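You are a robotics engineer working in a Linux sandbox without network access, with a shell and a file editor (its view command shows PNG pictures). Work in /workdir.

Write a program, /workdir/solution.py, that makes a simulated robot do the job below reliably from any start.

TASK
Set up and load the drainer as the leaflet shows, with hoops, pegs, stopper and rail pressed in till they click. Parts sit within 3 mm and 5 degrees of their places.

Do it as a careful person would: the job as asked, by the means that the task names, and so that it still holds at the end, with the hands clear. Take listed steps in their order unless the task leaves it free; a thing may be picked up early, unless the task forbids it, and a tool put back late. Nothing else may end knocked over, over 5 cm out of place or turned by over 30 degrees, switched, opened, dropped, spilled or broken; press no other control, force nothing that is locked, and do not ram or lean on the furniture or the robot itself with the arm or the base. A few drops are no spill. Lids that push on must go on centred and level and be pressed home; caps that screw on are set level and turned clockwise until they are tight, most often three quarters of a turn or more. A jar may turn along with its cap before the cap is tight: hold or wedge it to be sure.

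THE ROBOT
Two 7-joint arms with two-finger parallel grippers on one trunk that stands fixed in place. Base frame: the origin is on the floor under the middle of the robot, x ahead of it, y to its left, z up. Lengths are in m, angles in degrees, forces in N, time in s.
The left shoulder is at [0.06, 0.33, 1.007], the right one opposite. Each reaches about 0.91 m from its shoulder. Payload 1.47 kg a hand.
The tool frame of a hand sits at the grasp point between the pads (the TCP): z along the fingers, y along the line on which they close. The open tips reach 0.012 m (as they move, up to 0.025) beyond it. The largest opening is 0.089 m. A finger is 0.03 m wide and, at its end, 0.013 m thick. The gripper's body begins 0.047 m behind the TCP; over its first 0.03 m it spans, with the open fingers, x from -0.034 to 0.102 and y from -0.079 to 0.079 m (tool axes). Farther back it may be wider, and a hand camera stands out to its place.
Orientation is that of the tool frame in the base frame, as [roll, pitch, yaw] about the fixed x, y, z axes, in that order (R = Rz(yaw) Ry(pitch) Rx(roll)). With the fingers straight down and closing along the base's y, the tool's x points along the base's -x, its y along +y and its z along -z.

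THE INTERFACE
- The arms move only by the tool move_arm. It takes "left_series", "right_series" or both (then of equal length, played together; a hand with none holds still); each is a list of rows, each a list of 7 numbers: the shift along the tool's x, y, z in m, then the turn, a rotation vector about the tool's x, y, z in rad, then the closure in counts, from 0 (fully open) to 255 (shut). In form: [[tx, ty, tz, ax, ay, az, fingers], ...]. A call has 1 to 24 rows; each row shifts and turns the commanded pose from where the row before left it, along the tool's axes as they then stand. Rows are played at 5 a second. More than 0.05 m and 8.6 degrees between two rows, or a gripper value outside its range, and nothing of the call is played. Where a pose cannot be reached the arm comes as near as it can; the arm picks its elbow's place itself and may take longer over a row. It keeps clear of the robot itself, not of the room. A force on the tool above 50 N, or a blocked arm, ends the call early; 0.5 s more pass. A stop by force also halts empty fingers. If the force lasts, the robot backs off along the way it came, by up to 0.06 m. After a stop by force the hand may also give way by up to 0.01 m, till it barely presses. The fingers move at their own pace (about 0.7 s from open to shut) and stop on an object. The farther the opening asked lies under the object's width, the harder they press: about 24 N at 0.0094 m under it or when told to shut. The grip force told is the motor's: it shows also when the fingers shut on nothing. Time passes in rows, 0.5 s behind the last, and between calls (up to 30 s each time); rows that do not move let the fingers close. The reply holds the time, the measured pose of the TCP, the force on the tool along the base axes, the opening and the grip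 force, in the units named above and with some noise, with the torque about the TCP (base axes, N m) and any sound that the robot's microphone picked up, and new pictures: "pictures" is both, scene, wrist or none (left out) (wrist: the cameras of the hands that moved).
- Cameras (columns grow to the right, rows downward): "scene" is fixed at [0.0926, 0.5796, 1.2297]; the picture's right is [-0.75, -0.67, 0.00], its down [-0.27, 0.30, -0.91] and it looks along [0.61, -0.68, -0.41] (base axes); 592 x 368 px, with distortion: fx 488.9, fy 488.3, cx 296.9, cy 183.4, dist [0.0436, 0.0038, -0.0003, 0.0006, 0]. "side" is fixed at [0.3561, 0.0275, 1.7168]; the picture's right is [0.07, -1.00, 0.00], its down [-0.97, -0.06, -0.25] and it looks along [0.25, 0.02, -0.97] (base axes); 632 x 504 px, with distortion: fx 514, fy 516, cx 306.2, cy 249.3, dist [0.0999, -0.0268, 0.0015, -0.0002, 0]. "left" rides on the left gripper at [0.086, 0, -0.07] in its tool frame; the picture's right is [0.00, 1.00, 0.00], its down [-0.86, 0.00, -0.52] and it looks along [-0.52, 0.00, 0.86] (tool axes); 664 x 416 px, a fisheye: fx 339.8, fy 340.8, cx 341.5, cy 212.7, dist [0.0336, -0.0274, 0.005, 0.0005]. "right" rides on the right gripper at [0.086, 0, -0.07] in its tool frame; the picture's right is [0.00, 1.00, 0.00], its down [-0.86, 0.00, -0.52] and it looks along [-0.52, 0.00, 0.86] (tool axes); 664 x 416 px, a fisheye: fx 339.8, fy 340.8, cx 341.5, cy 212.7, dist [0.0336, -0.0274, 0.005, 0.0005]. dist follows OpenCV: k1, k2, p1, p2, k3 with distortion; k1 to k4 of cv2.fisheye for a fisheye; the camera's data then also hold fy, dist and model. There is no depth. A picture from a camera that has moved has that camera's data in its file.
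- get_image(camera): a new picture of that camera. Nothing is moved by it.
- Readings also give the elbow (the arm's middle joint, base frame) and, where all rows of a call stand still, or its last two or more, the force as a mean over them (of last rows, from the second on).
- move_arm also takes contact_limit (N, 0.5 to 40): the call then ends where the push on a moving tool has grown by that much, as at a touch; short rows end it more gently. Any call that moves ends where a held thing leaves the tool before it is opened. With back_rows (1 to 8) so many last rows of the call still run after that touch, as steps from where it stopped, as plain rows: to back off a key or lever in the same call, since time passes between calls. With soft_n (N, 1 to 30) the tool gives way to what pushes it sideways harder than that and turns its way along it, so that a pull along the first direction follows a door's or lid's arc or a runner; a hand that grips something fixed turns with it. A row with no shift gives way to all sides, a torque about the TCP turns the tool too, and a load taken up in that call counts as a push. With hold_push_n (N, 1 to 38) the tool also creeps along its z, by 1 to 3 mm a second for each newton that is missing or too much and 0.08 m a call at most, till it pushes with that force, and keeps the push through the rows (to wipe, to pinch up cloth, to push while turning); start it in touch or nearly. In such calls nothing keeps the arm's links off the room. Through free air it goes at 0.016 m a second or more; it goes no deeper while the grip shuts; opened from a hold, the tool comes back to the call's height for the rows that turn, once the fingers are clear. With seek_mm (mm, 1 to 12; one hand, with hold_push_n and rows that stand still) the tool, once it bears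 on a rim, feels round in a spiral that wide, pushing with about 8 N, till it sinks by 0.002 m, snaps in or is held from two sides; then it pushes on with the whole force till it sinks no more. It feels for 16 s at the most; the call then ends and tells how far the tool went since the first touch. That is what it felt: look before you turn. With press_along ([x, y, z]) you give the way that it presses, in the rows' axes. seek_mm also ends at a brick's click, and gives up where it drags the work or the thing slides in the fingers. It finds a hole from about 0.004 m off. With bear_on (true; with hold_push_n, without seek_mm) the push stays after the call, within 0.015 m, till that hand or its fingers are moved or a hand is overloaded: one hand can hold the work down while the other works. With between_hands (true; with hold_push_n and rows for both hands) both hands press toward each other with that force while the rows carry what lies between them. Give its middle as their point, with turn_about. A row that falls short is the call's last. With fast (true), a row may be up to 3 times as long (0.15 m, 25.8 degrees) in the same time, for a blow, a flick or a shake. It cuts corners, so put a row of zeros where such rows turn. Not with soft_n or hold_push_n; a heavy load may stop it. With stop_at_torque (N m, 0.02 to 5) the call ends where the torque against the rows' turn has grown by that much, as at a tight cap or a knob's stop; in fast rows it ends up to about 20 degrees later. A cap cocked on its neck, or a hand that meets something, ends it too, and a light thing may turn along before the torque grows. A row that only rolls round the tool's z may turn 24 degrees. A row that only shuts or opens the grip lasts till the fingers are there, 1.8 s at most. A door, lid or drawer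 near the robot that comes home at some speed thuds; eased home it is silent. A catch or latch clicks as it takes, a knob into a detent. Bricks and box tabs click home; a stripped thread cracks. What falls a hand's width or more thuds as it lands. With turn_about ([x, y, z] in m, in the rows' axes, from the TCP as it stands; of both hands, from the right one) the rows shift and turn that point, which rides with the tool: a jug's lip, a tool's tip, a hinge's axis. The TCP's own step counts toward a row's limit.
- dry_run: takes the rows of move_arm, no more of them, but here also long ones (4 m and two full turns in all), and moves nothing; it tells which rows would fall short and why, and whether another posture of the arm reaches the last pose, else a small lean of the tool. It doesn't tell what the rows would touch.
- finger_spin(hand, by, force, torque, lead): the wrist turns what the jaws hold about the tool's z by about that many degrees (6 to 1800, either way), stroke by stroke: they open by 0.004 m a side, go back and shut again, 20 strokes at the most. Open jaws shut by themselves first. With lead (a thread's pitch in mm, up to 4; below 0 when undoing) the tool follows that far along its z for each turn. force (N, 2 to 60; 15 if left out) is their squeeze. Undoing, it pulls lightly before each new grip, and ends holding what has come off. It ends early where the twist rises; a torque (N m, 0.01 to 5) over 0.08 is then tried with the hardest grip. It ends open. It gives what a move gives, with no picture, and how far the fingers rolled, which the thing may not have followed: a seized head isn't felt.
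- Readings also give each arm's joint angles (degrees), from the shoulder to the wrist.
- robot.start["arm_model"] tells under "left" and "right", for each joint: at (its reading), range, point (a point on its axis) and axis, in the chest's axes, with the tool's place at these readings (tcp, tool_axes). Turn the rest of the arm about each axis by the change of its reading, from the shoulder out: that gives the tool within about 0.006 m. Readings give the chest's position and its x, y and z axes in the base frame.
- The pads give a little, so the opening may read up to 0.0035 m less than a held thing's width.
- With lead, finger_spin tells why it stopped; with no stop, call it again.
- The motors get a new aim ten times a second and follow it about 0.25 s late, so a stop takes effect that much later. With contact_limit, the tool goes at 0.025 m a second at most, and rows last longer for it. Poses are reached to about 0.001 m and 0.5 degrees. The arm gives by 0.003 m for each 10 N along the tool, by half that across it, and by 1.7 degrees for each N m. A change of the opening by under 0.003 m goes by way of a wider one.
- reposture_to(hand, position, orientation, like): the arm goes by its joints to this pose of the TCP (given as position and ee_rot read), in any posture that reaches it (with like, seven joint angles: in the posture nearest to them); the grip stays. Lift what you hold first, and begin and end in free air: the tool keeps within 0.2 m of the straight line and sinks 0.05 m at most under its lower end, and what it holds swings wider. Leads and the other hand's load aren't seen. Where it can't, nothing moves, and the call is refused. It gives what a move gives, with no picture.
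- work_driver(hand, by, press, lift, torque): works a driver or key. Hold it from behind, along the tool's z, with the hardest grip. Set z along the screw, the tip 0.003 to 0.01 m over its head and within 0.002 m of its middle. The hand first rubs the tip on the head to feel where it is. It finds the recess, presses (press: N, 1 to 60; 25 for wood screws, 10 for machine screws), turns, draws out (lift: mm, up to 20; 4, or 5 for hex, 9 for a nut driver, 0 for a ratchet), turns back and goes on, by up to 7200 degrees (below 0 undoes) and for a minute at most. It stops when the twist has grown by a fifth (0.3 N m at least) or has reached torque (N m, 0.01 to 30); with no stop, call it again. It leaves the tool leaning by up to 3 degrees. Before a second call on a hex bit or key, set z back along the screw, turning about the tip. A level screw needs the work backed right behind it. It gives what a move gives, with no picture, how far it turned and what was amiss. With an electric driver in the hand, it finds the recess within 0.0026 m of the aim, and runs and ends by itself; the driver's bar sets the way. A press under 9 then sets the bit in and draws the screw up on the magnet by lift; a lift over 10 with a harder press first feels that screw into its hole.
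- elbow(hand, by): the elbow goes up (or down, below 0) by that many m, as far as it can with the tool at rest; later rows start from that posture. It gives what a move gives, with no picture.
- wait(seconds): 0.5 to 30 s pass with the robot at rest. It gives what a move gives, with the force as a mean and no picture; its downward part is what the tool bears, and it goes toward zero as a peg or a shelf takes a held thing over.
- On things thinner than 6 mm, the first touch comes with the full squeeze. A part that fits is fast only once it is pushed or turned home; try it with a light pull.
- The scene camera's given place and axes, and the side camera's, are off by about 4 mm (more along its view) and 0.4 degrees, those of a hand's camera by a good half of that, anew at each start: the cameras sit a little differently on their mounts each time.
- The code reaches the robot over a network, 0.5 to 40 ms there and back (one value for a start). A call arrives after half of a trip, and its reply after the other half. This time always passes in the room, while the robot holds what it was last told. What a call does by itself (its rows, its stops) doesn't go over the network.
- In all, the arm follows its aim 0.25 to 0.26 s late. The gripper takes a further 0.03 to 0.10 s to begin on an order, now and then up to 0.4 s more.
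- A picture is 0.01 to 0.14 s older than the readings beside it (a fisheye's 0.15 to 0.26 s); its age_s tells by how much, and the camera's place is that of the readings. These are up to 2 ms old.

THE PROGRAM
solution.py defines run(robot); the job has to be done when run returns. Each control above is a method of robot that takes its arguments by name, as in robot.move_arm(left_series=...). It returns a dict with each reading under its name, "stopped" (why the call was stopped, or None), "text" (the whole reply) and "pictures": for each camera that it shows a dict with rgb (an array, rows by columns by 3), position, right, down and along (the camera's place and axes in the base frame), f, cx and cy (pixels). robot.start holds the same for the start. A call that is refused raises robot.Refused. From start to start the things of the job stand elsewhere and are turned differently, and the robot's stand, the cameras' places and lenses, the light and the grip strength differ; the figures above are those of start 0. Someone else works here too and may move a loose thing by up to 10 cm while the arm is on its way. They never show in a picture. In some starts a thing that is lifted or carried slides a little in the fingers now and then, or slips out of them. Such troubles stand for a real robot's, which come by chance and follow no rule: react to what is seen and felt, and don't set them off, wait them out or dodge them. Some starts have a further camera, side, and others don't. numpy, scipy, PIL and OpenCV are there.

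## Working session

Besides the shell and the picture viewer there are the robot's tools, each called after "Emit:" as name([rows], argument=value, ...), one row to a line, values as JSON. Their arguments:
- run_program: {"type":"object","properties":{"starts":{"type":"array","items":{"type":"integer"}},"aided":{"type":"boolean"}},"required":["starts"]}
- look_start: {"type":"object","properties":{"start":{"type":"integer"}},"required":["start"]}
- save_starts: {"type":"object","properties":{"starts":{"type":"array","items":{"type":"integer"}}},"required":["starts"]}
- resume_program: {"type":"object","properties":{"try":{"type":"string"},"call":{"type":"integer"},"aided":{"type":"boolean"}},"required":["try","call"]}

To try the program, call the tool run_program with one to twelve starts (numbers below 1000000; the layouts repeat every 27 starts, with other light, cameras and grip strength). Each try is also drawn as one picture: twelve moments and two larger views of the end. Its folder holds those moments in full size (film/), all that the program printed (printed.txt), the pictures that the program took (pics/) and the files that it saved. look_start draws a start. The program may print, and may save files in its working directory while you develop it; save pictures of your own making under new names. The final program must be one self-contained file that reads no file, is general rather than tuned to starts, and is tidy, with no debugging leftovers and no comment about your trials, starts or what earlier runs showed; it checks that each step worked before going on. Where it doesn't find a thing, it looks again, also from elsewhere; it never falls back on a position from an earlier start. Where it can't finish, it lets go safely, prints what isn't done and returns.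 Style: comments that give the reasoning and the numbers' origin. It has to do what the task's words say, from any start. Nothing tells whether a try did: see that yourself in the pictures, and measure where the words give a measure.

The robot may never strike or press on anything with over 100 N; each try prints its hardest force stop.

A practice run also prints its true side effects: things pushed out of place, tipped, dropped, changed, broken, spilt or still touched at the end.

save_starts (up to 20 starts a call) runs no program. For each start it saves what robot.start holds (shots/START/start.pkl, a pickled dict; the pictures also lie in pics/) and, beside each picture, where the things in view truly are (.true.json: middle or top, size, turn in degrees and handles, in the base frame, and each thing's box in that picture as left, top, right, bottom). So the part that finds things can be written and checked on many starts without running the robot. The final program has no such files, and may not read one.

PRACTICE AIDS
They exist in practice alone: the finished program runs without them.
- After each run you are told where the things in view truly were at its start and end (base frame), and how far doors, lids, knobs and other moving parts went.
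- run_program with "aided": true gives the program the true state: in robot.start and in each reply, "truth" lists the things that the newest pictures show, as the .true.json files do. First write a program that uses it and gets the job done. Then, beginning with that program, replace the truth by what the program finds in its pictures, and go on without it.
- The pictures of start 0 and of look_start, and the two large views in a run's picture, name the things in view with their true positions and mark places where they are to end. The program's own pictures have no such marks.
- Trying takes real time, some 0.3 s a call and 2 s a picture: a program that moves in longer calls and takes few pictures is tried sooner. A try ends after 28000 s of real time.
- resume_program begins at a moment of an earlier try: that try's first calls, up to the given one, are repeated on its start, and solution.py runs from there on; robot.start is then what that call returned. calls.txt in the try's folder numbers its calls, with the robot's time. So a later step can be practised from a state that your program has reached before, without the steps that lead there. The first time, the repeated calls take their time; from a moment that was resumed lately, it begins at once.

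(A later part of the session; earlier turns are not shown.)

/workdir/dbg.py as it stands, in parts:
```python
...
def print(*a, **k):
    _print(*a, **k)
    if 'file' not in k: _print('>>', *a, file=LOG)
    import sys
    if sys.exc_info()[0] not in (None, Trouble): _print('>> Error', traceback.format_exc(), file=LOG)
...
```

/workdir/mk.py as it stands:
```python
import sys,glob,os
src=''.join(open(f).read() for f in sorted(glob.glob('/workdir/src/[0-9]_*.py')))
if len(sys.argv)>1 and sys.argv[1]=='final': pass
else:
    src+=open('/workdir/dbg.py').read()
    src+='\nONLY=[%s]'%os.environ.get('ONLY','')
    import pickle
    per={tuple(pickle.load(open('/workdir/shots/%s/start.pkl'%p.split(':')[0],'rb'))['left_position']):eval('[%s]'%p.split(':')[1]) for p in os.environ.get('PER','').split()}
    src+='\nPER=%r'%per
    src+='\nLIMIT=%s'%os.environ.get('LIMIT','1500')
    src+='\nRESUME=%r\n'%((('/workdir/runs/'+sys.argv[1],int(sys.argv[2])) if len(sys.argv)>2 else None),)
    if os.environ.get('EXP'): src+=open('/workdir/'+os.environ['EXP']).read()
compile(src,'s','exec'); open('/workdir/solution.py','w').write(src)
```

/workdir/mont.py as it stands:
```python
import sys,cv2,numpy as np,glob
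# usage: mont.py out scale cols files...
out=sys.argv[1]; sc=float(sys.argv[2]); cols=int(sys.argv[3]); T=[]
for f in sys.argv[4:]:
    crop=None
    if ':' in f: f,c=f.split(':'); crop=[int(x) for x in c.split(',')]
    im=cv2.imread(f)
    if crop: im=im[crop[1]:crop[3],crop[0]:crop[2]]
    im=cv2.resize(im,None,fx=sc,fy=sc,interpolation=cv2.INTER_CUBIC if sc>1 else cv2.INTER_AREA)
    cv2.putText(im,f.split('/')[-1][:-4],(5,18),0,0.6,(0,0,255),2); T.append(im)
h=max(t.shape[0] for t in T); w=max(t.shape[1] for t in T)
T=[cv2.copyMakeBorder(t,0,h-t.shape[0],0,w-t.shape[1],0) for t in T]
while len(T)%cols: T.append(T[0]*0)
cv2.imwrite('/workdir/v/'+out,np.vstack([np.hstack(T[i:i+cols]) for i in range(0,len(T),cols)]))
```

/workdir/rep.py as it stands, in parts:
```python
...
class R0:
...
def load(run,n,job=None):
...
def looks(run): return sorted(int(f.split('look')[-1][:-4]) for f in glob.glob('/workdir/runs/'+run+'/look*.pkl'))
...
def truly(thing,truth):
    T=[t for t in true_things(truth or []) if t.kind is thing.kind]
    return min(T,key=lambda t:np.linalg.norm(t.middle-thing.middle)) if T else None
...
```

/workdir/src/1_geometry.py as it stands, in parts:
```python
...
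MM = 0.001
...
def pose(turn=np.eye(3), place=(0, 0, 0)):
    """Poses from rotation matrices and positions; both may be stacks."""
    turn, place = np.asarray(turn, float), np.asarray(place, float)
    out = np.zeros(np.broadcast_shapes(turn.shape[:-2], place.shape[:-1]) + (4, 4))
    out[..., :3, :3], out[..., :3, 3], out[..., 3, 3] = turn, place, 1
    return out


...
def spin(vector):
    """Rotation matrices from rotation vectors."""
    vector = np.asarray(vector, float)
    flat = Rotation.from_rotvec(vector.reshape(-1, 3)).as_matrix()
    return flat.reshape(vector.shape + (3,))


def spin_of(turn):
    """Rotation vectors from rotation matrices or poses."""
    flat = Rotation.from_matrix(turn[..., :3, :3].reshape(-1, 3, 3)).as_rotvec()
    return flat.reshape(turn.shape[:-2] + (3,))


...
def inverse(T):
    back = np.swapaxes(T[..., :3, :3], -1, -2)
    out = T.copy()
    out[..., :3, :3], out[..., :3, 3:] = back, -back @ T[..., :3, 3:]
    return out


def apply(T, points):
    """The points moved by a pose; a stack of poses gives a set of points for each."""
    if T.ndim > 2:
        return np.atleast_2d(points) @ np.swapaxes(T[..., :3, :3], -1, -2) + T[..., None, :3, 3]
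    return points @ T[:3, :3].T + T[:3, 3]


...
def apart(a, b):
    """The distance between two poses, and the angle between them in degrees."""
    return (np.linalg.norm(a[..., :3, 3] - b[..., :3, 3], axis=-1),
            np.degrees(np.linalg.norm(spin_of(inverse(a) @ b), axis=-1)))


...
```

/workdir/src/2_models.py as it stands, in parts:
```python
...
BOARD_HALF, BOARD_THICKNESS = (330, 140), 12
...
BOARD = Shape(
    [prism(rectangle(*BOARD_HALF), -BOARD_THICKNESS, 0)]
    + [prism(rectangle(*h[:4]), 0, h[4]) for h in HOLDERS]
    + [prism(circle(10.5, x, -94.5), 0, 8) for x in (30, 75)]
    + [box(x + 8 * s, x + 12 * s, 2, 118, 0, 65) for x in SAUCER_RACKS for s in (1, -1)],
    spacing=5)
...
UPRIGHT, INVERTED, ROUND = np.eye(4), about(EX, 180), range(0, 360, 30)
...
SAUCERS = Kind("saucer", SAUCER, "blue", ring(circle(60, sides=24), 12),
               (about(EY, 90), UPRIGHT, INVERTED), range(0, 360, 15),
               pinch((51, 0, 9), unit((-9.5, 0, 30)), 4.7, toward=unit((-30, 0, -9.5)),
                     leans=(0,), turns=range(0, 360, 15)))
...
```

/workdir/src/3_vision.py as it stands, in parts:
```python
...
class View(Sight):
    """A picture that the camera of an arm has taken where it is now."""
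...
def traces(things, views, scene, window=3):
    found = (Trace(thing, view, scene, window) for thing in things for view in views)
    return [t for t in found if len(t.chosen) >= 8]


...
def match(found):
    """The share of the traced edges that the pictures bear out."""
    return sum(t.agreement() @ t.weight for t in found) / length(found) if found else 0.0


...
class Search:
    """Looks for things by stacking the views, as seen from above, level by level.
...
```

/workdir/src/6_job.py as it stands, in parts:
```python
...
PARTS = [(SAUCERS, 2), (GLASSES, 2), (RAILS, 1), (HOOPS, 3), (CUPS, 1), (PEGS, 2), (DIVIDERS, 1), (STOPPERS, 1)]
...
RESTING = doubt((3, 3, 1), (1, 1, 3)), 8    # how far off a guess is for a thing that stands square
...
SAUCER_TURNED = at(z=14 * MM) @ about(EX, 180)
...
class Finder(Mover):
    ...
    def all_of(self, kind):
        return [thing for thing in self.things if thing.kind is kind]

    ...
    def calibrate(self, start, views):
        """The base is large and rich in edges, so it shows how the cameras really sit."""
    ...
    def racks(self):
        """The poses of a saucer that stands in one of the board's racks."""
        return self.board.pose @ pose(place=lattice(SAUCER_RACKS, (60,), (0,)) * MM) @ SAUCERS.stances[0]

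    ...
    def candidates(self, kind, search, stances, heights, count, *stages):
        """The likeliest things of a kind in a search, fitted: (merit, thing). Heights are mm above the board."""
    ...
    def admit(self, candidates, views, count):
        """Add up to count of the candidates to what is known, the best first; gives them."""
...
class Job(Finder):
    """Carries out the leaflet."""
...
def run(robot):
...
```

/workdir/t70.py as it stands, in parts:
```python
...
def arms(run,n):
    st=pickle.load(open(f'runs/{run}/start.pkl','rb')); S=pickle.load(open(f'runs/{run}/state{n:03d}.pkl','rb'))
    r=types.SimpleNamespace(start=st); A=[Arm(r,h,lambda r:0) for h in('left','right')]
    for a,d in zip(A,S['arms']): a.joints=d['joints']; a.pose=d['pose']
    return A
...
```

```bash
cd /workdir && cat dev.py; for s in 200 203 207; do ls runs/058_start$s/pics/*.png | xargs -n1 basename | sed 's/.png//;s/_left/L/;s/_right/R/' | tr '\n' ' '; echo; done
```

```text
import sys,glob,pickle,time,types,os
import numpy as np, cv2
def build(extra=''):
    src=''.join(open(f).read() for f in sorted(glob.glob('/workdir/src/[0-9]_*.py')))
    return src+extra
exec(compile(build(),'sol','exec'))
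def save(name,rgb): cv2.imwrite('/workdir/v/'+name,np.ascontiguousarray(np.clip(rgb,0,255).astype(np.uint8)[...,::-1]))
class FArm:
    def __init__(s,n): s.name=n; s.mount=np.eye(4)
class FThing:
    def __init__(s,name,shape,pose_): s.name,s.shape,s.pose=name,shape,pose_
    @property
    def middle(s): return apply(s.pose,s.shape.middle)
SH={'drainer base':BASE,'brown parts board':BOARD,'saucer hoop':HOOP,'orange peg':PEG,'black drain stopper':STOPPER,'steel rail':RAIL,'hooked cutlery cup':CUP,'cup divider':DIVIDER,'saucer':SAUCER,'amber tea glass':GLASS}
KD={n:[k for k in (TRAY,PARTS_BOARD,HOOPS,PEGS,STOPPERS,RAILS,CUPS,DIVIDERS,SAUCERS,GLASSES) if k.shape is sh][0] for n,sh in SH.items()}
def true_pose(t):
    sh=SH[t['name']]; tilt=t.get('tilt',0); T=about(EZ,t['yaw'])
    if t['name']=='cup divider': T=T@about(EX,tilt)
    elif t['name']=='saucer': T=T@about(EY,tilt)
    T=shifted(T,np.array(t['centre'])-apply(T,sh.middle))
    return T
def true_things(tr):
    out=[]
    for t in tr:
        if t['name'] in SH and not any(o.name==t['name'] and np.linalg.norm(o.c-t['centre'])<0.01 for o in out):
            o=Thing(KD[t['name']],true_pose(t)); o.name=t['name']; o.c=np.array(t['centre']); o.t=t; out.append(o)
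    return out
def load_survey(f):
    d=pickle.load(open(f,'rb')); arms={h:FArm(h) for h in('left','right')}
    V=[]
    for i,v in enumerate(d['views']):
        a=arms[v['hand']]; a.pose=pose(v['R'],v['p']); c=v['pic']
        if i<2: a.mount=inverse(a.pose)@pose(spin(spin_of(np.column_stack([c[k] for k in('right','down','along')]))),c['position'])
        V.append(View(c,a,[(hand_shape(round(v['w']*1000)),a.pose)]))
    return d,arms,V
def overlay(view,found,k=2,gain=1.0):
    im=cv2.resize(np.clip(view.lens['rgb']*gain,0,255).astype(np.uint8),None,fx=k,fy=k,interpolation=cv2.INTER_CUBIC)
    for t in found:
        if t.view is not view: continue
        for p,a in zip(t.pixels,t.agreement()):
            q=np.round((p+0.5)*k-0.5).astype(int); cv2.circle(im,tuple(q),0 if k<4 else 1,(0,255,0) if a>0.5 else (255,0,255),-1)
    return im
def tile(ims,cols):
    h=max(i.shape[0] for i in ims); w=max(i.shape[1] for i in ims); rows=-(-len(ims)//cols); out=np.zeros((rows*h,cols*w,3),np.uint8)
    for n,i in enumerate(ims): out[n//cols*h:n//cols*h+i.shape[0],n%cols*w:n%cols*w+i.shape[1]]=i
    return out

def edge_stats(data,shape,round_=False):
    """data: list of traces of that shape. Displacement of each edge line, in the part's frame (mm)."""
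    from collections import defaultdict
    G=defaultdict(list)
    for t in data:
        k=np.argmax(t.strength*np.exp(-0.5*(t.offsets/1.5)**2),1); i=np.arange(len(k)); o=t.offsets[i,k]; w=(t.strength*np.exp(-0.5*(t.offsets/2.0)**2))[i,k]
        sl=t.slope@t.thing.pose[:3,:3]*MM
        for c,oo,ww,s_,tw in zip(t.chosen,o,w,sl,t.weight):
            p=shape.points[c]*1000; a=shape.along[c]
            if round_:
                r=np.hypot(*p[:2]); key=('side',round(p[2]/20)*20) if shape.smooth[c] else ('r%.1f'%r if 0 else 'r%d'%round(r),'z%.1f'%p[2]); J=[s_[:2]@p[:2]/r,s_[2]]
            else:
                ax=np.argmax(np.abs(a))
                if abs(a[ax])<0.999: continue
                oth=[j for j in range(3) if j!=ax]; key=tuple('%s%.1f'%('xyz'[j],p[j]) for j in oth); J=s_[oth]
            G[key].append((*J,oo,ww,tw))
    for key in sorted(G,key=str):
        A=np.array(G[key]); w=A[:,3]*A[:,4]
        if A[:,4].sum()<15: continue
        H=(A[:,:2].T*w)@A[:,:2]+np.eye(2)*0.02*w.sum(); x=np.linalg.solve(H,(A[:,:2].T*w)@A[:,2])
        print('   ',key,'n %d seen %.2f'%(A[:,4].sum(),w.sum()/A[:,4].sum()),x.round(2),'sd',np.sqrt(np.diag(np.linalg.inv(H))*w.sum()).round(1))
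000L 000R 000_scene 000_side 002L 008L 010L 016L 021R 024R 030R 032R 035R 039L 043R 046L 051L 054L 055L 061R 064R 067R 077L 077R 090L 090R 097R 107L 107R 128L 128R 134R 145L 145R 171L 171R 174L 185L 185R 197L 197R 201R 214L 214R 225L 225R 228R 240L 240R 251L 251R 253R 264L 264R 274L 274R 280R 289L 289R 301L 301R 306L 310L 312L 315R 318R 321L 323L 325L 328L 330R 332L 335L 339L 341L 343L 346R 350L 359L 359R 369L 377L 377R 390L 402L 402R 413L 420L 420R 429L 438L 438R 447L 455L 455R 465L 477L 477R 488L 500L 500R 510L 529R 532L 535L 
000L 000R 000_scene 000_side 005L 007L 013L 016L 021R 024R 030R 032R 035L 039R 045L 046L 052R 056R 059L 061L 064L 066L 069L 072R 074L 078R 081L 084R 087L 090L 092L 096R 098R 103R 105R 108R 111L 121L 121R 133L 133R 146L 146R 157L 167L 167R 179L 179R 183L 193L 193R 197R 204R 215L 215R 217L 229L 229R 254L 254R 258L 268L 268R 270R 275R 301L 301R 305L 316L 316R 332L 332R 347L 347R 362L 364L 375L 375R 378R 382R 387R 391R 393R 396L 396R 400R 402R 406R 410R 415R 420L 420R 431L 439L 439R 444R 448R 450R 454R 456R 462L 462R 464R 467R 468R 470R 472R 476L 476R 485L 495L 495R 497R 499R 501R 505R 507R 513L 513R 518R 520R 524R 528R 529R 534L 534R 
000L 000R 000_scene 000_side 002L 008L 010L 016L 021R 024R 029R 032R 035L 045L 045R 058L 058R 065L 078L 078R 091L 091R 097L 108L 108R 125L 125R 129L 141L 141R 151L 151R 155L 163L 163R 173L 173R 177R 187R 189R 193L 197L 199L 202R 207L 211R 220L 220R 232R 243L 243R 255L 265L 265R 277L 285L 285R 295R 304L 304R 315L 324L 324R 337L 346L 346R 358R 370L 370R 
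```

```bash
cd /workdir && export OMP_NUM_THREADS=1 OPENBLAS_NUM_THREADS=1 && cat > fin.py <<'EOF'
"""Views from the pictures of a final-build run."""
from rep import *
import json
def fresh(start):
    r=R0(); r.start=pickle.load(open('/workdir/shots/%d/start.pkl'%start,'rb')); j=Job(r); j.nominal=[a.mount for a in j.arms]; return j
def pics(run): return sorted(os.path.basename(f)[:-4] for f in glob.glob('/workdir/runs/%s/pics/*.png'%run) if 'left' in f or 'right' in f)
def fview(j,run,name,width=0.089):
    d=json.load(open('/workdir/runs/%s/pics/%s.json'%(run,name))); k='right' in name; a=j.arms[k]
    cam=pose(spin(spin_of(np.column_stack([d[x] for x in('right','down','along')]))),d['position'])
    a.pose=cam@inverse(j.nominal[k]); a.width=width
    rgb=cv2.imread('/workdir/runs/%s/pics/%s.png'%(run,name))[...,::-1].copy()
    v=View(rgb,a,[(a.shape,a.pose)]); v.rgb=rgb; v.name=name; return v
def truth_of(s):
    T=[]
    for f in glob.glob(f'/workdir/shots/{s}/pics/*.true.json'):
        d=json.load(open(f)); T+=d if isinstance(d,list) else d['things']
    return T
def fsurvey(run,start,verbose=True):
    j=fresh(start); P=pics(run); S=[fview(j,run,n) for n in P[:2]]; V=[fview(j,run,n) for n in P[2:10]]; tr=truth_of(start)
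    ok=j.calibrate(S,V); base=j.things[0]
    print(start,'calib',ok,'base',(base.middle*1e3).round(1),'err',((base.middle-truly(base,tr).middle)*1e3).round(1),'yaw %.2f'%np.degrees(np.arctan2(base.pose[1,0],base.pose[0,0])),'match',[round(match([f]),2) for f in traces([base],S+V,[])],'board',(j.board.pose[:3,3]*1e3).round(1))
    for a,m in zip(j.arms,j.nominal): d=inverse(m)@a.mount; print('   mount',a.side,(d[:3,3]*1e3).round(2),np.degrees(spin_of(d)).round(2))
    return j,S,V,tr
def fparts(j,V,tr):
    j.hints[SAUCERS] = [rack @ turn for rack in j.racks() for turn in (UPRIGHT, SAUCER_TURNED)]
    corners = apply(j.board.pose, BOARD.corners)
    search = Search(V, corners.min(0) - 0.06, corners.max(0) + 0.06, 2 * MM)
    for kind, count in PARTS:
        C=j.candidates(kind, search, kind.stances[:1], (0, -BOARD_THICKNESS), count + 6, RESTING)
        for t in j.admit(C,V,count):
            o=truly(t,tr); print('   ',kind.name,(t.middle*1e3).round(1),'err',o and ((t.middle-o.middle)*1e3).round(1),np.sort([m for m,_ in C])[::-1][:4])
        if len(j.all_of(kind))<count: print('    MISSING',kind.name)
    return search
if __name__=='__main__':
    for s in map(int,sys.argv[2:]):
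        j,S,V,tr=fsurvey('%s_start%d'%(sys.argv[1],s),s); fparts(j,V,tr)
EOF
(python3 fin.py 058 200 > sa0.txt 2>&1 & python3 fin.py 058 203 > sa1.txt 2>&1; wait); cat sa0.txt sa1.txt; python3 mont.py a.png 0.64 3 runs/058_start203/pics/{005_left,007_left,013_left,016_left,021_right,024_right,030_right,032_right,000_left}.png
```

```text
200 calib True base [698.1 -19.4 765.9] err [-0.9 -0.4 -1.1] yaw 92.93 match [np.float64(0.66), np.float64(0.72), np.float64(0.84), np.float64(0.92), np.float64(0.76), np.float64(0.62), np.float64(0.89), np.float64(0.92), np.float64(0.78), np.float64(0.71)] board [655.2  -5.5 750.4]
   mount left [-1.23 -5.45  0.45] [-0.29 -0.03 -0.05]
   mount right [-1.52 -3.39  0.15] [-0.25 -0.13  0.03]
    saucer [715.6 255.6 811. ] err [-0.4 -0.4 -2. ] [0.51 0.5  0.48 0.48]
    saucer [715.  190.5 811.4] err [-1.  -0.5 -1.6] [0.51 0.5  0.48 0.48]
    glass [569.  184.8 786.1] err [-2.  -0.2 -1.9] [0.64 0.58 0.   0.  ]
    glass [569.3 275.5 785.7] err [-1.7  0.5 -2.3] [0.64 0.58 0.   0.  ]
    rail [ 710.3 -190.6  809.8] err [-0.7 -0.6 -2.2] [0.71 0.   0.   0.  ]
    hoop [559.8  14.5 789.9] err [-1.2 -0.5 -1.1] [0.76 0.69 0.68 0.  ]
    hoop [559.9 104.6 789.4] err [-1.1 -0.4 -1.6] [0.76 0.69 0.68 0.  ]
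    hoop [560.   59.5 789.6] err [-1.  -0.5 -1.4] [0.76 0.69 0.68 0.  ]
    cup [ 688.7 -295.1  793.3] err [-0.3 -1.1 -2.7] [0.72 0.52 0.   0.  ]
    peg [560.  -80.6 779. ] err [-1.  -0.6 -2. ] [0.71 0.67 0.   0.  ]
    peg [559.3 -36.  778.9] err [-1.7 -1.  -2.1] [0.71 0.67 0.   0.  ]
    MISSING divider
    stopper [ 812.2 -271.6  750.1] err [-0.8 -0.6 -1.9] [0.62 0.   0.   0.  ]
203 calib True base [700.1  95.9 766.1] err [-0.9  0.9 -0.9] yaw -90.07 match [np.float64(0.71), np.float64(0.7), np.float64(0.86), np.float64(0.91), np.float64(0.83), np.float64(0.77), np.float64(0.83), np.float64(0.93), np.float64(0.78), np.float64(0.67)] board [655.4  95.4 750.9]
   mount left [ 3.09 -0.21 -2.53] [-0.02 -0.05 -0.07]
   mount right [ 2.91 -1.07  5.78] [-0.56  0.01  0.12]
    saucer [715.5 291.9 811.6] err [-0.5  0.9 -1.4] [0.54 0.54 0.51 0.51]
    saucer [715.5 356.7 811.1] err [-0.5  0.7 -1.9] [0.54 0.54 0.51 0.51]
    glass [570.6 376.9 785.1] err [-0.4  1.9 -2.9] [0.66 0.61 0.   0.  ]
    glass [570.2 286.7 786.2] err [-0.8  1.7 -1.8] [0.66 0.61 0.   0.  ]
    rail [709.9 -89.5 810.1] err [-1.1  0.5 -1.9] [0.65 0.   0.   0.  ]
    hoop [560.1 206.6 789.2] err [-0.9  1.6 -1.8] [0.72 0.71 0.68 0.  ]
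    hoop [559.4 116.6 789.1] err [-1.6  1.6 -1.9] [0.72 0.71 0.68 0.  ]
    hoop [559.8 161.4 789.2] err [-1.2  1.4 -1.8] [0.72 0.71 0.68 0.  ]
    cup [ 616.  -183.   793.6] err [-2.   1.  -2.4] [0.7  0.49 0.   0.  ]
    peg [559.2  21.  778.9] err [-1.8  1.  -2.1] [0.76 0.7  0.   0.  ]
    peg [559.6  66.1 778.8] err [-1.4  1.1 -2.2] [0.76 0.7  0.   0.  ]
    divider [590.6 -14.5 755.7] err [-1.4  0.5 -0.3] [0.77]
    stopper [ 774.  -208.2  761.9] err [-1.  -0.2 -2.1] [0.64 0.   0.   0.  ]
```

View /workdir/v/a.png

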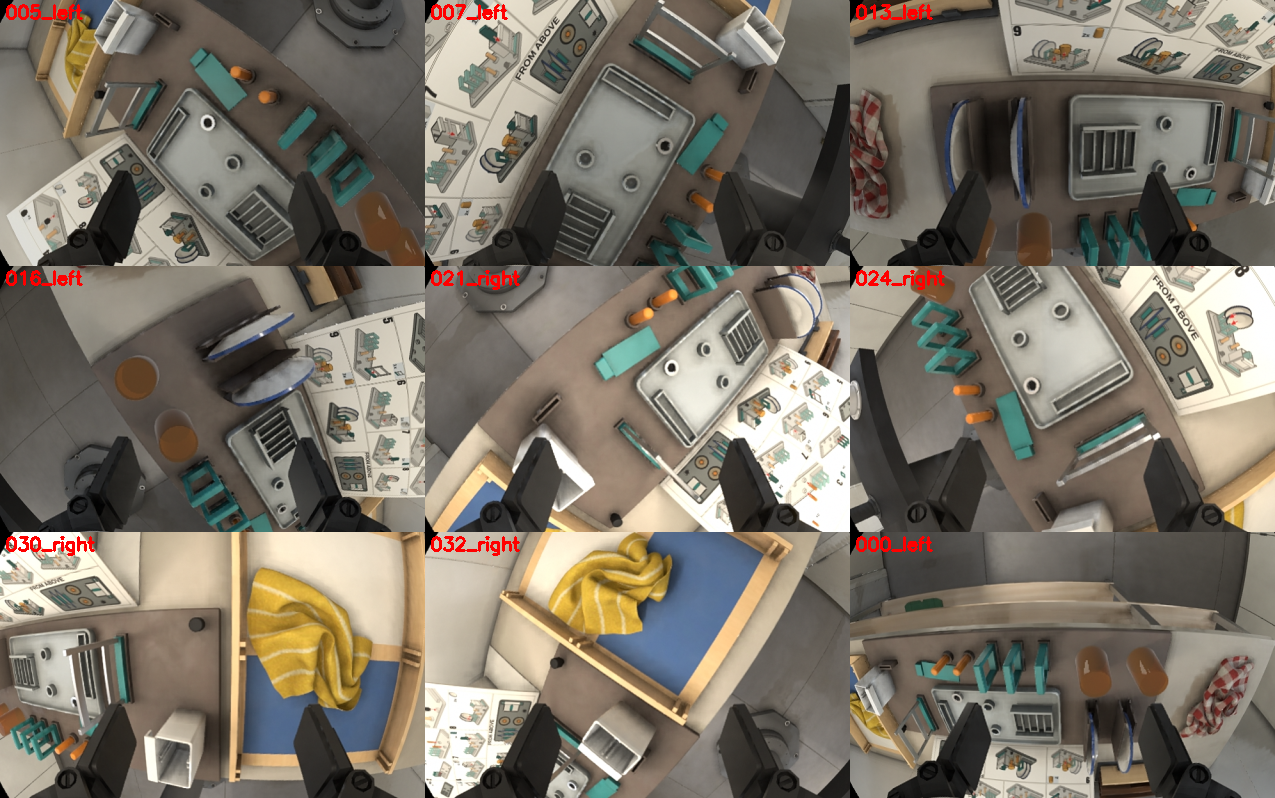

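```bash
cd /workdir && export OMP_NUM_THREADS=1 OPENBLAS_NUM_THREADS=1 && ls runs | tail -30 | tr '\n' ' '; grep -h "fit base w5" runs/054_*/log.txt | cut -c1-200; cat > t90.py <<'EOF'
from fin import *
run='054_start100'
j,V,tr=load(run,looks(run)[0]); a=V[0].arm
r=R0(); r.start=pickle.load(open('/workdir/runs/%s/start.pkl'%run,'rb')); k=Job(r); k.nominal=[a.mount for a in k.arms]
for n,name in zip(looks(run)[:8],pics(run)[2:10]):
    j,V,tr=load(run,n); v=fview(k,run,name); print(n,name,((v.tool-V[0].tool)[:3,3]*1e3).round(2),apart(v.tool,V[0].tool)[1].round(3),np.abs(v.rgb.astype(int)-V[0].rgb).mean())
print([ (t['name'],t['centre']) for t in truth_of(203)][:20])
print([ (t['name'],t['centre']) for t in tr][:20])
EOF
python3 t90.py; sed -n 25,110p runs/058_start203/calls.txt | tr '\n' ';'
```

```text
054_start100 054_start101 054_start102 054_start103 054_start105 054_start106 054_start107 054_start86 055_start0 055_start2 055_start22 055_start9 056_start0 056_start2 056_start22 056_start5 056_start9 057_start0 057_start2 057_start9 058_start200 058_start201 058_start202 058_start203 058_start204 058_start205 058_start206 058_start207 058_start208 058_start209       fit base w5 match 0.83 n[95, 105, 175, 204, 156, 51, 176, 198, 153, 60] moved [ 0. -0.  0.] 0.0deg err[0.3 0.  1.1] tilt 0.0/0
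      fit base w5 match 0.81 n[94, 107, 178, 207, 157, 53, 179, 204, 157, 66] moved [ 0. -0. -0.] 0.0deg err[0.3 0.  0.5] tilt 0.0/0
      fit base w5 match 0.82 n[78, 77, 176, 205, 157, 55, 177, 199, 152, 57] moved [ 0. -0.  0.] 0.0deg err[0.3 0.1 0.8] tilt 0.0/0
      fit base w5 match 0.81 n[96, 77, 177, 205, 157, 48, 177, 201, 154, 60] moved [ 0. -0.  0.] 0.0deg err[ 0.2 -0.1  0.5] tilt 0.0/0
      fit base w5 match 0.83 n[96, 60, 175, 203, 155, 46, 179, 203, 156, 65] moved [ 0. -0. -0.] 0.0deg err[ 0.3 -0.1  0. ] tilt 0.0/0
      fit base w5 match 0.80 n[100, 66, 178, 208, 157, 51, 178, 199, 154, 60] moved [ 0. -0. -0.] 0.0deg err[ 0.1 -0.3  0.4] tilt 0.0/0
      fit base w5 match 0.80 n[95, 76, 175, 201, 156, 51, 178, 203, 156, 60] moved [ 0. -0. -0.] 0.0deg err[ 0.1 -0.   0.4] tilt 0.0/0
      fit base w5 match 0.82 n[123, 89, 174, 187, 142, 26, 180, 182, 171, 81] moved [-0. -0.  0.] 0.0deg err[0.  0.  0.4] tilt 0.0/0
2 002_left [-0.4  -0.37 -0.33] 0.106 0.0
6 008_left [ 0.53 -1.85  0.89] 0.064 0.0
8 010_left [ 2.29 -2.37  0.87] 0.065 0.0
12 016_left [ 2.58 -1.05  1.27] 0.095 0.0
16 021_right [0.26 0.34 0.4 ] 0.055 0.0
18 024_right [2.09 0.36 0.84] 0.04 0.0
22 029_right [ 2.38 -0.21  0.94] 0.101 0.0
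24 032_right [ 1.28 -1.07  0.54] 0.076 0.0
[('drainer base', [0.701, 0.095, 0.767]), ('hooked cutlery cup', [0.618, -0.184, 0.796]), ('cup divider', [0.592, -0.015, 0.756]), ('saucer', [0.716, 0.291, 0.813]), ('saucer', [0.716, 0.356, 0.813]), ('amber tea glass', [0.571, 0.285, 0.788]), ('amber tea glass', [0.571, 0.375, 0.788]), ('saucer hoop', [0.561, 0.205, 0.791]), ('saucer hoop', [0.561, 0.16, 0.791]), ('saucer hoop', [0.561, 0.115, 0.791]), ('orange peg', [0.561, 0.065, 0.781]), ('orange peg', [0.561, 0.02, 0.781]), ('black drain stopper', [0.775, -0.208, 0.764]), ('steel rail', [0.711, -0.09, 0.812]), ('brown parts board', [0.656, 0.095, 0.778]), ('drainer base', [0.701, 0.095, 0.767]), ('hooked cutlery cup', [0.618, -0.184, 0.796]), ('cup divider', [0.592, -0.015, 0.756]), ('saucer', [0.716, 0.291, 0.813]), ('saucer', [0.716, 0.356, 0.813])]
[('drainer base', [0.701, -0.005, 0.767]), ('hooked cutlery cup', [0.688, -0.271, 0.796]), ('cup divider', [0.557, -0.303, 0.756]), ('saucer', [0.716, 0.191, 0.813]), ('saucer', [0.716, 0.256, 0.813]), ('amber tea glass', [0.571, 0.185, 0.788]), ('amber tea glass', [0.571, 0.275, 0.788]), ('saucer hoop', [0.561, 0.105, 0.791]), ('saucer hoop', [0.561, 0.06, 0.791]), ('saucer hoop', [0.561, 0.015, 0.791]), ('orange peg', [0.561, -0.035, 0.781]), ('orange peg', [0.561, -0.08, 0.781]), ('black drain stopper', [0.533, -0.223, 0.764]), ('steel rail', [0.711, -0.19, 0.812]), ('red checked tea towel', [0.69, 0.488, 0.759]), ('yellow dish cloth', [0.746, -0.464, 0.762])]
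25 86.2 s move_arm;26 86.9 s move_arm;27 91.8 s move_arm;28 94.6 s move_arm;29 95.3 s move_arm;30 100.7 s move_arm;31 106.0 s move_arm;32 107.8 s move_arm;33 108.5 s move_arm;34 114.9 s move_arm;35 121.8 s move_arm;36 123.7 s move_arm;37 127.6 s move_arm;38 128.3 s move_arm;39 135.2 s move_arm;40 135.9 s move_arm;41 148.4 s move_arm;42 149.1 s move_arm;43 154.4 s move_arm;44 155.1 s move_arm;45 162.9 s move_arm;46 163.6 s move_arm;47 171.4 s move_arm;48 172.1 s move_arm;49 177.9 s move_arm;50 178.6 s move_arm;51 184.3 s move_arm;52 185.0 s move_arm;53 193.4 s move_arm;54 194.1 s move_arm;55 201.3 s move_arm;56 204.1 s move_arm;57 204.8 s move_arm;58 211.0 s move_arm;59 211.7 s move_arm;60 218.8 s move_arm;61 219.5 s move_arm;62 225.0 s move_arm;63 228.5 s move_arm;64 229.2 s move_arm;65 234.4 s move_arm;66 235.1 s move_arm;67 242.5 s move_arm;68 243.2 s move_arm;69 250.1 s move_arm;70 254.0 s move_arm;71 254.7 s move_arm;72 258.7 s move_arm;73 259.4 s move_arm;74 269.9 s move_arm;75 272.9 s reposture_to;76 276.0 s move_arm;77 276.8 s move_arm;78 282.4 s move_arm;79 283.1 s move_arm;80 290.3 s move_arm;81 291.0 s move_arm;82 300.2 s move_arm;83 303.3 s move_arm;84 304.1 s move_arm;85 306.8 s move_arm;86 308.4 s move_arm;87 309.2 s move_arm;88 310.3 s move_arm;89 311.4 s move_arm;90 314.0 s move_arm;91 317.5 s reposture_to;92 320.2 s move_arm;93 320.9 s move_arm;94 323.0 s move_arm;95 323.7 s move_arm;96 324.4 s move_arm;97 325.2 s move_arm;98 325.9 s move_arm;99 327.0 s move_arm;100 333.0 s move_arm;101 333.9 s move_arm;102 334.6 s move_arm;103 336.1 s move_arm;104 337.1 s move_arm;105 339.2 s move_arm;106 340.0 s move_arm;107 340.9 s move_arm;108 341.6 s move_arm;109 342.3 s move_arm;110 343.5 s move_arm;
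```

```bash
cd /workdir && cp solution.py final_v1.py && LIMIT=520 PER="200:6,7,8 203:0,1,2 207:3,4,5" python3 mk.py
```

```text
(no output)
```

Emit:
run_program(starts=[200,203,207], aided=true)

```text
start 200: the program ran to its end; ended at 521 s after 165 calls; force stops 0; side effects: none; picture: runs/060_start200/film.png
truly, at the start (base frame, m): drainer base middle [0.699, -0.019, 0.767], turned 93.0 degrees; hooked cutlery cup middle [0.689, -0.294, 0.796], turned 6.0 degrees; cup divider middle [0.652, -0.343, 0.758], turned 62.0 degrees; saucer middle [0.716, 0.191, 0.813], turned -90.0 degrees; saucer middle [0.716, 0.256, 0.813], turned -90.0 degrees; amber tea glass middle [0.571, 0.185, 0.788], turned -90.0 degrees; amber tea glass middle [0.571, 0.275, 0.788], turned -90.0 degrees; saucer hoop middle [0.561, 0.105, 0.791], turned -90.0 degrees; saucer hoop middle [0.561, 0.06, 0.791], turned -90.0 degrees; saucer hoop middle [0.561, 0.015, 0.791], turned -90.0 degrees; orange peg middle [0.561, -0.035, 0.781], turned -90.0 degrees; orange peg middle [0.561, -0.08, 0.781], turned -90.0 degrees; black drain stopper middle [0.813, -0.271, 0.752], turned 165.0 degrees; steel rail middle [0.711, -0.19, 0.812], turned -90.0 degrees; brown parts board middle [0.656, -0.005, 0.778], turned -90.0 degrees
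truly, at the end (base frame, m): drainer base middle [0.699, -0.019, 0.767], turned 93.0 degrees; hooked cutlery cup middle [0.68, 0.076, 0.831], turned 93.0 degrees; cup divider middle [0.656, -0.263, 0.77], turned 50.0 degrees; saucer middle [0.716, 0.191, 0.813], turned -90.0 degrees; saucer middle [0.716, 0.256, 0.813], turned -90.0 degrees; amber tea glass middle [0.571, 0.185, 0.788], turned -90.0 degrees; amber tea glass middle [0.571, 0.275, 0.788], turned -90.0 degrees; saucer hoop middle [0.561, 0.105, 0.791], turned -90.0 degrees; saucer hoop middle [0.561, 0.06, 0.791], turned -90.0 degrees; saucer hoop middle [0.561, 0.015, 0.791], turned -90.0 degrees; orange peg middle [0.561, -0.035, 0.781], turned -90.0 degrees; orange peg middle [0.561, -0.08, 0.781], turned -90.0 degrees; black drain stopper middle [0.813, -0.271, 0.752], turned 165.0 degrees; steel rail middle [0.678, 0.097, 0.82], turned -87.0 degrees; yellow dish cloth middle [0.746, -0.464, 0.762]; bamboo linen crate middle [0.75, -0.49, 0.765], turned -90.0 degrees
divider: the divider was not where it had been
divider: the divider has shifted
divider: the hand did not close well on the divider
divider: no grip on the divider was within reach

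start 203: the program ran to its end; ended at 365 s after 145 calls; force stops 0; side effects: none; picture: runs/060_start203/film.png
truly, at the start (base frame, m): drainer base middle [0.701, 0.095, 0.767], turned -90.0 degrees; hooked cutlery cup middle [0.618, -0.184, 0.796], turned 85.0 degrees; cup divider middle [0.592, -0.015, 0.756], turned -9.0 degrees; saucer middle [0.716, 0.291, 0.813], turned -90.0 degrees; saucer middle [0.716, 0.356, 0.813], turned -90.0 degrees; amber tea glass middle [0.571, 0.285, 0.788], turned -90.0 degrees; amber tea glass middle [0.571, 0.375, 0.788], turned -90.0 degrees; saucer hoop middle [0.561, 0.205, 0.791], turned -90.0 degrees; saucer hoop middle [0.561, 0.16, 0.791], turned -90.0 degrees; saucer hoop middle [0.561, 0.115, 0.791], turned -90.0 degrees; orange peg middle [0.561, 0.065, 0.781], turned -90.0 degrees; orange peg middle [0.561, 0.02, 0.781], turned -90.0 degrees; black drain stopper middle [0.775, -0.208, 0.764], turned 156.0 degrees; steel rail middle [0.711, -0.09, 0.812], turned -90.0 degrees; brown parts board middle [0.656, 0.095, 0.778], turned -90.0 degrees
truly, at the end (base frame, m): drainer base middle [0.701, 0.095, 0.767], turned -90.0 degrees; hooked cutlery cup middle [0.618, -0.184, 0.796], turned 85.0 degrees; cup divider middle [0.592, -0.015, 0.756], turned -9.0 degrees; saucer middle [0.716, 0.291, 0.813], turned -90.0 degrees; saucer middle [0.716, 0.356, 0.813], turned -90.0 degrees; amber tea glass middle [0.571, 0.285, 0.788], turned -90.0 degrees; amber tea glass middle [0.571, 0.375, 0.788], turned -90.0 degrees; saucer hoop middle [0.701, 0.145, 0.799], turned -90.0 degrees; saucer hoop middle [0.701, 0.175, 0.799], turned -90.0 degrees; saucer hoop middle [0.701, 0.205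, 0.799], turned -90.0 degrees; orange peg middle [0.561, 0.065, 0.781], turned -90.0 degrees; orange peg middle [0.561, 0.02, 0.781], turned -90.0 degrees; black drain stopper middle [0.775, -0.208, 0.764], turned 156.0 degrees; steel rail middle [0.711, -0.09, 0.812], turned -90.0 degrees; red checked tea towel middle [0.69, 0.588, 0.759]; yellow dish cloth middle [0.746, -0.364, 0.762]
hoop: the base is not where it had been
The drainer is set up and loaded.

start 207: the program ran to its end; ended at 255 s after 107 calls; force stops 0; side effects: none; picture: runs/060_start207/film.png
truly, at the start (base frame, m): drainer base middle [0.701, 0.045, 0.767], turned -90.0 degrees; hooked cutlery cup middle [0.671, -0.2, 0.796], turned -176.0 degrees; cup divider middle [0.577, -0.098, 0.756], turned 137.0 degrees; saucer middle [0.716, 0.241, 0.813], turned -90.0 degrees; saucer middle [0.716, 0.306, 0.813], turned -90.0 degrees; amber tea glass middle [0.571, 0.235, 0.788], turned -90.0 degrees; amber tea glass middle [0.571, 0.325, 0.788], turned -90.0 degrees; saucer hoop middle [0.561, 0.155, 0.791], turned -90.0 degrees; saucer hoop middle [0.561, 0.11, 0.791], turned -90.0 degrees; saucer hoop middle [0.561, 0.065, 0.791], turned -90.0 degrees; orange peg middle [0.561, 0.015, 0.781], turned -90.0 degrees; orange peg middle [0.561, -0.03, 0.781], turned -90.0 degrees; black drain stopper middle [0.603, 0.007, 0.764], turned 167.0 degrees; steel rail middle [0.711, -0.14, 0.812], turned -90.0 degrees; brown parts board middle [0.656, 0.045, 0.778], turned -90.0 degrees
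truly, at the end (base frame, m): drainer base middle [0.701, 0.045, 0.767], turned -90.0 degrees; hooked cutlery cup middle [0.671, -0.2, 0.796], turned -176.0 degrees; cup divider middle [0.577, -0.098, 0.756], turned 137.0 degrees; saucer middle [0.716, 0.241, 0.813], turned -90.0 degrees; saucer middle [0.716, 0.306, 0.813], turned -90.0 degrees; amber tea glass middle [0.571, 0.235, 0.788], turned -90.0 degrees; amber tea glass middle [0.571, 0.325, 0.788], turned -90.0 degrees; saucer hoop middle [0.561, 0.155, 0.791], turned -90.0 degrees; saucer hoop middle [0.561, 0.11, 0.791], turned -90.0 degrees; saucer hoop middle [0.561, 0.065, 0.791], turned -90.0 degrees; orange peg middle [0.666, 0.037, 0.789], turned -89.0 degrees; orange peg middle [0.736, 0.037, 0.789], turned -60.0 degrees; black drain stopper middle [0.649, -0.03, 0.772], turned 137.0 degrees; steel rail middle [0.711, -0.14, 0.812], turned -90.0 degrees; red checked tea towel middle [0.69, 0.538, 0.759]; yellow dish cloth middle [0.746, -0.414, 0.762]
The drainer is set up and loaded.
```

```bash
cd /workdir; grep -v "^  #" runs/060_start203/log.txt | cut -c1-220 | head -90
```

```text
      fit base w12 match 0.75 n[114, 87, 172, 174, 193, 116, 163, 172, 131, 25] moved [-1.1  0.   1.7] 0.3deg err[-0.2 -1.6 -2.2] tilt 0.0/0
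      fit base w5 match 0.75 n[114, 87, 172, 174, 193, 115, 163, 172, 131, 26] moved [-0. -0. -0.] 0.0deg err[-0.2 -1.6 -2.2] tilt 0.0/0
   admit saucer [0.54 0.54 0.48 0.48 0.  ] [717.3 289.4 810. ] err[ 1.3 -1.6 -3. ] tilt 89.8/89 [718.2 354.1 809.7] err[ 2.2 -1.9 -3.3] tilt 89.2/89
   admit glass [0.64 0.52 0.   0.   0.  ] [574.  376.1 783.9] err[ 3.   1.1 -4.1] tilt 1.4/180 [572.3 285.  783.9] err[ 1.3 -0.  -4.1] tilt 0.8/180
   admit rail [0.43 0.   0.   0.   0.  ] [709.3 -92.4 808.5] err[-1.7 -2.4 -3.5] tilt 0.5/0
   admit hoop [0.49 0.48 0.45 0.   0.  ] [561.8 205.2 787.8] err[ 0.8  0.2 -3.2] tilt 0.2/0 [561.4 160.  787.6] err[ 0.4 -0.  -3.4] tilt 0.4/0 [560.1 115.6 788.6] err[-0.9  0.6 -2.4] tilt 1.5/0
   admit cup [0.53 0.   0.   0.   0.  ] [ 616.3 -179.4  796.3] err[-1.7  4.6  0.3] tilt 1.1/0
   admit peg [0.55 0.   0.   0.   0.  ] [559.   19.8 778.8] err[-2.  -0.2 -2.2] tilt 0.8/0
   admit divider [0.55 0.   0.  ] [590.7 -14.8 753.9] err[-1.3  0.2 -2.1] tilt 86.7/87
   admit stopper [0.39 0.   0.   0.   0.  ] [ 773.8 -212.9  759.6] err[-1.2 -4.9 -4.4] tilt 0.4/0
   admit peg [0.64 0.6  0.   0.   0.  ] [562.3  62.3 782.5] err[ 1.3 -2.7  1.5] tilt 0.6/0
== step 0 hoop call 32 t103
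   fetch hoop left cost 0.1 w12+12 z[-0.01  0.02 -1.  ] x[ 1.   -0.01 -0.01]
      fit hoop match 0.91 tint 0.84 n[10] moved [ 0.5 -1.2 -0.1] 0.3deg err[-0.4 -0.6 -2.5] tilt 1.6/0 cpu 0.1
   tales [('', 0.0)] 1
   watch [ 0.   -0.28  0.1 ] cpu 0.5
      fit hoop match 0.72 tint 0.76 n[9, 26] moved [ 3.2 -0.   1.7] 0.8deg err[ 2.5 -0.  -0.1] tilt 0.9/1 cpu 0.6
      fit base match 0.76 tint 0.80 n[191, 125] moved [-0.6  0.5  0.3] 0.1deg err[-0.9 -1.1 -1.9] tilt 0.0/0 cpu 0.3
   aim hoop True [ 0.1 -0.1 15.2]
   land hoop True [-1.3  2.5  2.9]
   suspects {'r0': 4.5, 'h0': 6.9, 'h1': 7.0, 'h2': 0.0}
   tales [('h2', 0.0), ('r0', 7.5), ('h0', 9.9), ('h1', 10.0)] 6
   press True
   suspects {'r0': 4.5, 'h0': 6.9, 'h1': 7.0, 'h2': 0.0}
   tales [('', 0.0)] 1
   suspects {'r0': 4.5, 'h0': 6.8, 'h1': 6.8, 'h2': 0.0}
   tales [('h2', 0.0), ('r0', 4.5), ('h0', 6.8), ('h1', 6.8)] 7
   press True
      fit base match 0.78 tint 0.80 n[222, 116] moved [-0.6  0.2  0.2] 0.0deg err[-1.1 -1.2 -1.9] tilt 0.0/0 cpu 0.5
      fit hoop match 0.80 tint 0.79 n[15, 26] moved [2.1 0.1 1. ] 0.5deg err[ 2.3 -1.3 -1. ] tilt 0.4/0 cpu 0.0
   locate hoop True 0.0 mm 0.0 deg
== step 1 hoop call 62 t153
   fetch hoop left cost 0.6 w50+12 z[-0.   -0.01 -1.  ] x[-0.02 -1.    0.01]
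      fit hoop match 0.91 tint 0.91 n[21] moved [-1.8  0.7  0.1] 0.6deg err[-1.5  0.6 -3.3] tilt 0.2/0 cpu 0.1
   tales [('h2', 0.0), ('r0', 4.5), ('h0', 6.8), ('p1', 7.6)] 7
   watch [-0.27 -0.07  0.1 ] cpu 0.6
      fit hoop match 0.70 tint 0.79 n[26, 13] moved [-0.  -0.5  0.8] 0.4deg err[ 0.5  0.5 -2.6] tilt 0.3/0 cpu 0.6
      fit base match 0.76 tint 0.80 n[108, 108] moved [-1.4  1.3  0.2] 0.0deg err[-2.1 -0.  -1.8] tilt 0.0/0 cpu 0.3
      fit base match 0.65 tint 0.81 n[107, 109, 159, 147] moved [-0.9  1.3  0.1] 0.5deg err[-1.6 -0.  -1.9] tilt 0.0/0 cpu 0.8
   admit base [0.58 0.58 0.58 0.58 0.52] [701.4  97.2 763.9] err[ 0.4  2.2 -3.1] tilt 0.6/0
>> hoop: the base is not where it had been
== step 1 hoop call 88 t215
   watch [-0.28 -0.08  0.06] cpu 0.6
      fit hoop match 0.70 tint 0.77 n[26, 14] moved [ 0.   0.3 -0.3] 0.1deg err[ 0.1 -0.2 -2.1] tilt 0.3/1 cpu 0.6
      fit base match 0.68 tint 0.85 n[107, 122] moved [-2.5 -2.   0.3] 0.8deg err[-2.1  0.2 -2.9] tilt 0.6/0 cpu 0.3
      fit base match 0.65 tint 0.85 n[107, 122, 122, 178] moved [-2.1 -2.1  0.4] 0.8deg err[-1.6  0.  -2.7] tilt 0.6/0 cpu 0.9
   aim hoop True [-0.1  0.3 15.2]
   land hoop True [-0.1  1.2  2.4]
   suspects {'r0': 5.4, 'h0': 5.5, 'h1': 0.0, 'p0': 5.2, 'p1': 5.9, 'h2': 3.4}
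   tales [('h1 h2', 0.0), ('h1 r0', 4.5), ('h0 h1', 6.8), ('h1 p1', 7.6)] 11
   press True
      fit base match 0.68 tint 0.85 n[127, 179] moved [-0.1  0.1  0.3] 0.0deg err[-1.7  0.1 -2.4] tilt 0.6/0 cpu 0.5
      fit hoop match 0.72 tint 0.76 n[20, 24] moved [ 0.2 -0.1 -0.1] 0.2deg err[-1.3  0.2 -3.5] tilt 0.4/0 cpu 0.1
   locate hoop True 0.0 mm 0.0 deg
== step 2 hoop call 105 t275
   fetch hoop left cost 0.7 w50+12 z[-0.  0. -1.] x[-0.02 -1.   -0.  ]
      fit hoop match 0.91 tint 0.93 n[21] moved [-2.3  0.2  0.1] 0.5deg err[-1.5  0.4 -3.1] tilt 0.2/0 cpu 0.1
      fit glass match 0.69 tint 0.73 n[13] moved [-2.5  0.8  0.2] 0.2deg err[ 0.5  1.9 -3.9] tilt 1.5/180 cpu 0.1
      fit glass match 0.61 tint 0.73 n[15] moved [-1.9  1.5  0.2] 0.4deg err[-0.7  1.4 -3.9] tilt 0.4/180 cpu 0.1
   tales [('h1 h2', 0.0), ('h1 r0', 4.5), ('h1 p1', 7.6), ('h1 p0', 7.7)] 10
   watch [-0.27 -0.07  0.1 ] cpu 0.8
      fit hoop match 0.63 tint 0.80 n[25, 13] moved [0.  0.  0.8] 0.4deg err[-0.4 -0.2 -2.6] tilt 0.4/1 cpu 0.6
      fit base match 0.67 tint 0.84 n[86, 120] moved [-0.4  0.3  0.4] 0.0deg err[-2.1  0.3 -2.2] tilt 0.6/0 cpu 0.3
   aim hoop True [-0.2  0.1 15.2]
   land hoop True [0.1 1.2 2.1]
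   suspects {'h0': 0.0, 'h1': 3.4, 'p0': 5.9, 'p1': 5.8, 'h2': 4.9}
   tales [('h0 h1 h2', 0.0), ('h0 h1 r0', 4.5), ('h0 h1 p1', 7.6), ('h0 h1 p0', 7.7)] 13
   press True
      fit base match 0.69 tint 0.81 n[105, 116] moved [ 0.1 -0.6  0.3] 0.2deg err[-1.7 -0.4 -2.2] tilt 0.6/0 cpu 0.4
      fit hoop match 0.65 tint 0.85 n[20, 16] moved [-0.  -0.3 -0. ] 0.6deg err[-1.6 -0.  -2.9] tilt 0.2/0 cpu 0.1
   locate hoop True 0.0 mm 0.0 deg
== review
      fit base match 0.72 tint 0.90 n[184, 122, 143] moved [ 1.  -0.4  0.1] 0.4deg err[-0.8 -0.4 -2.3] tilt 0.6/0 cpu 0.8
>> The drainer is set up and loaded.
cpu 105
```

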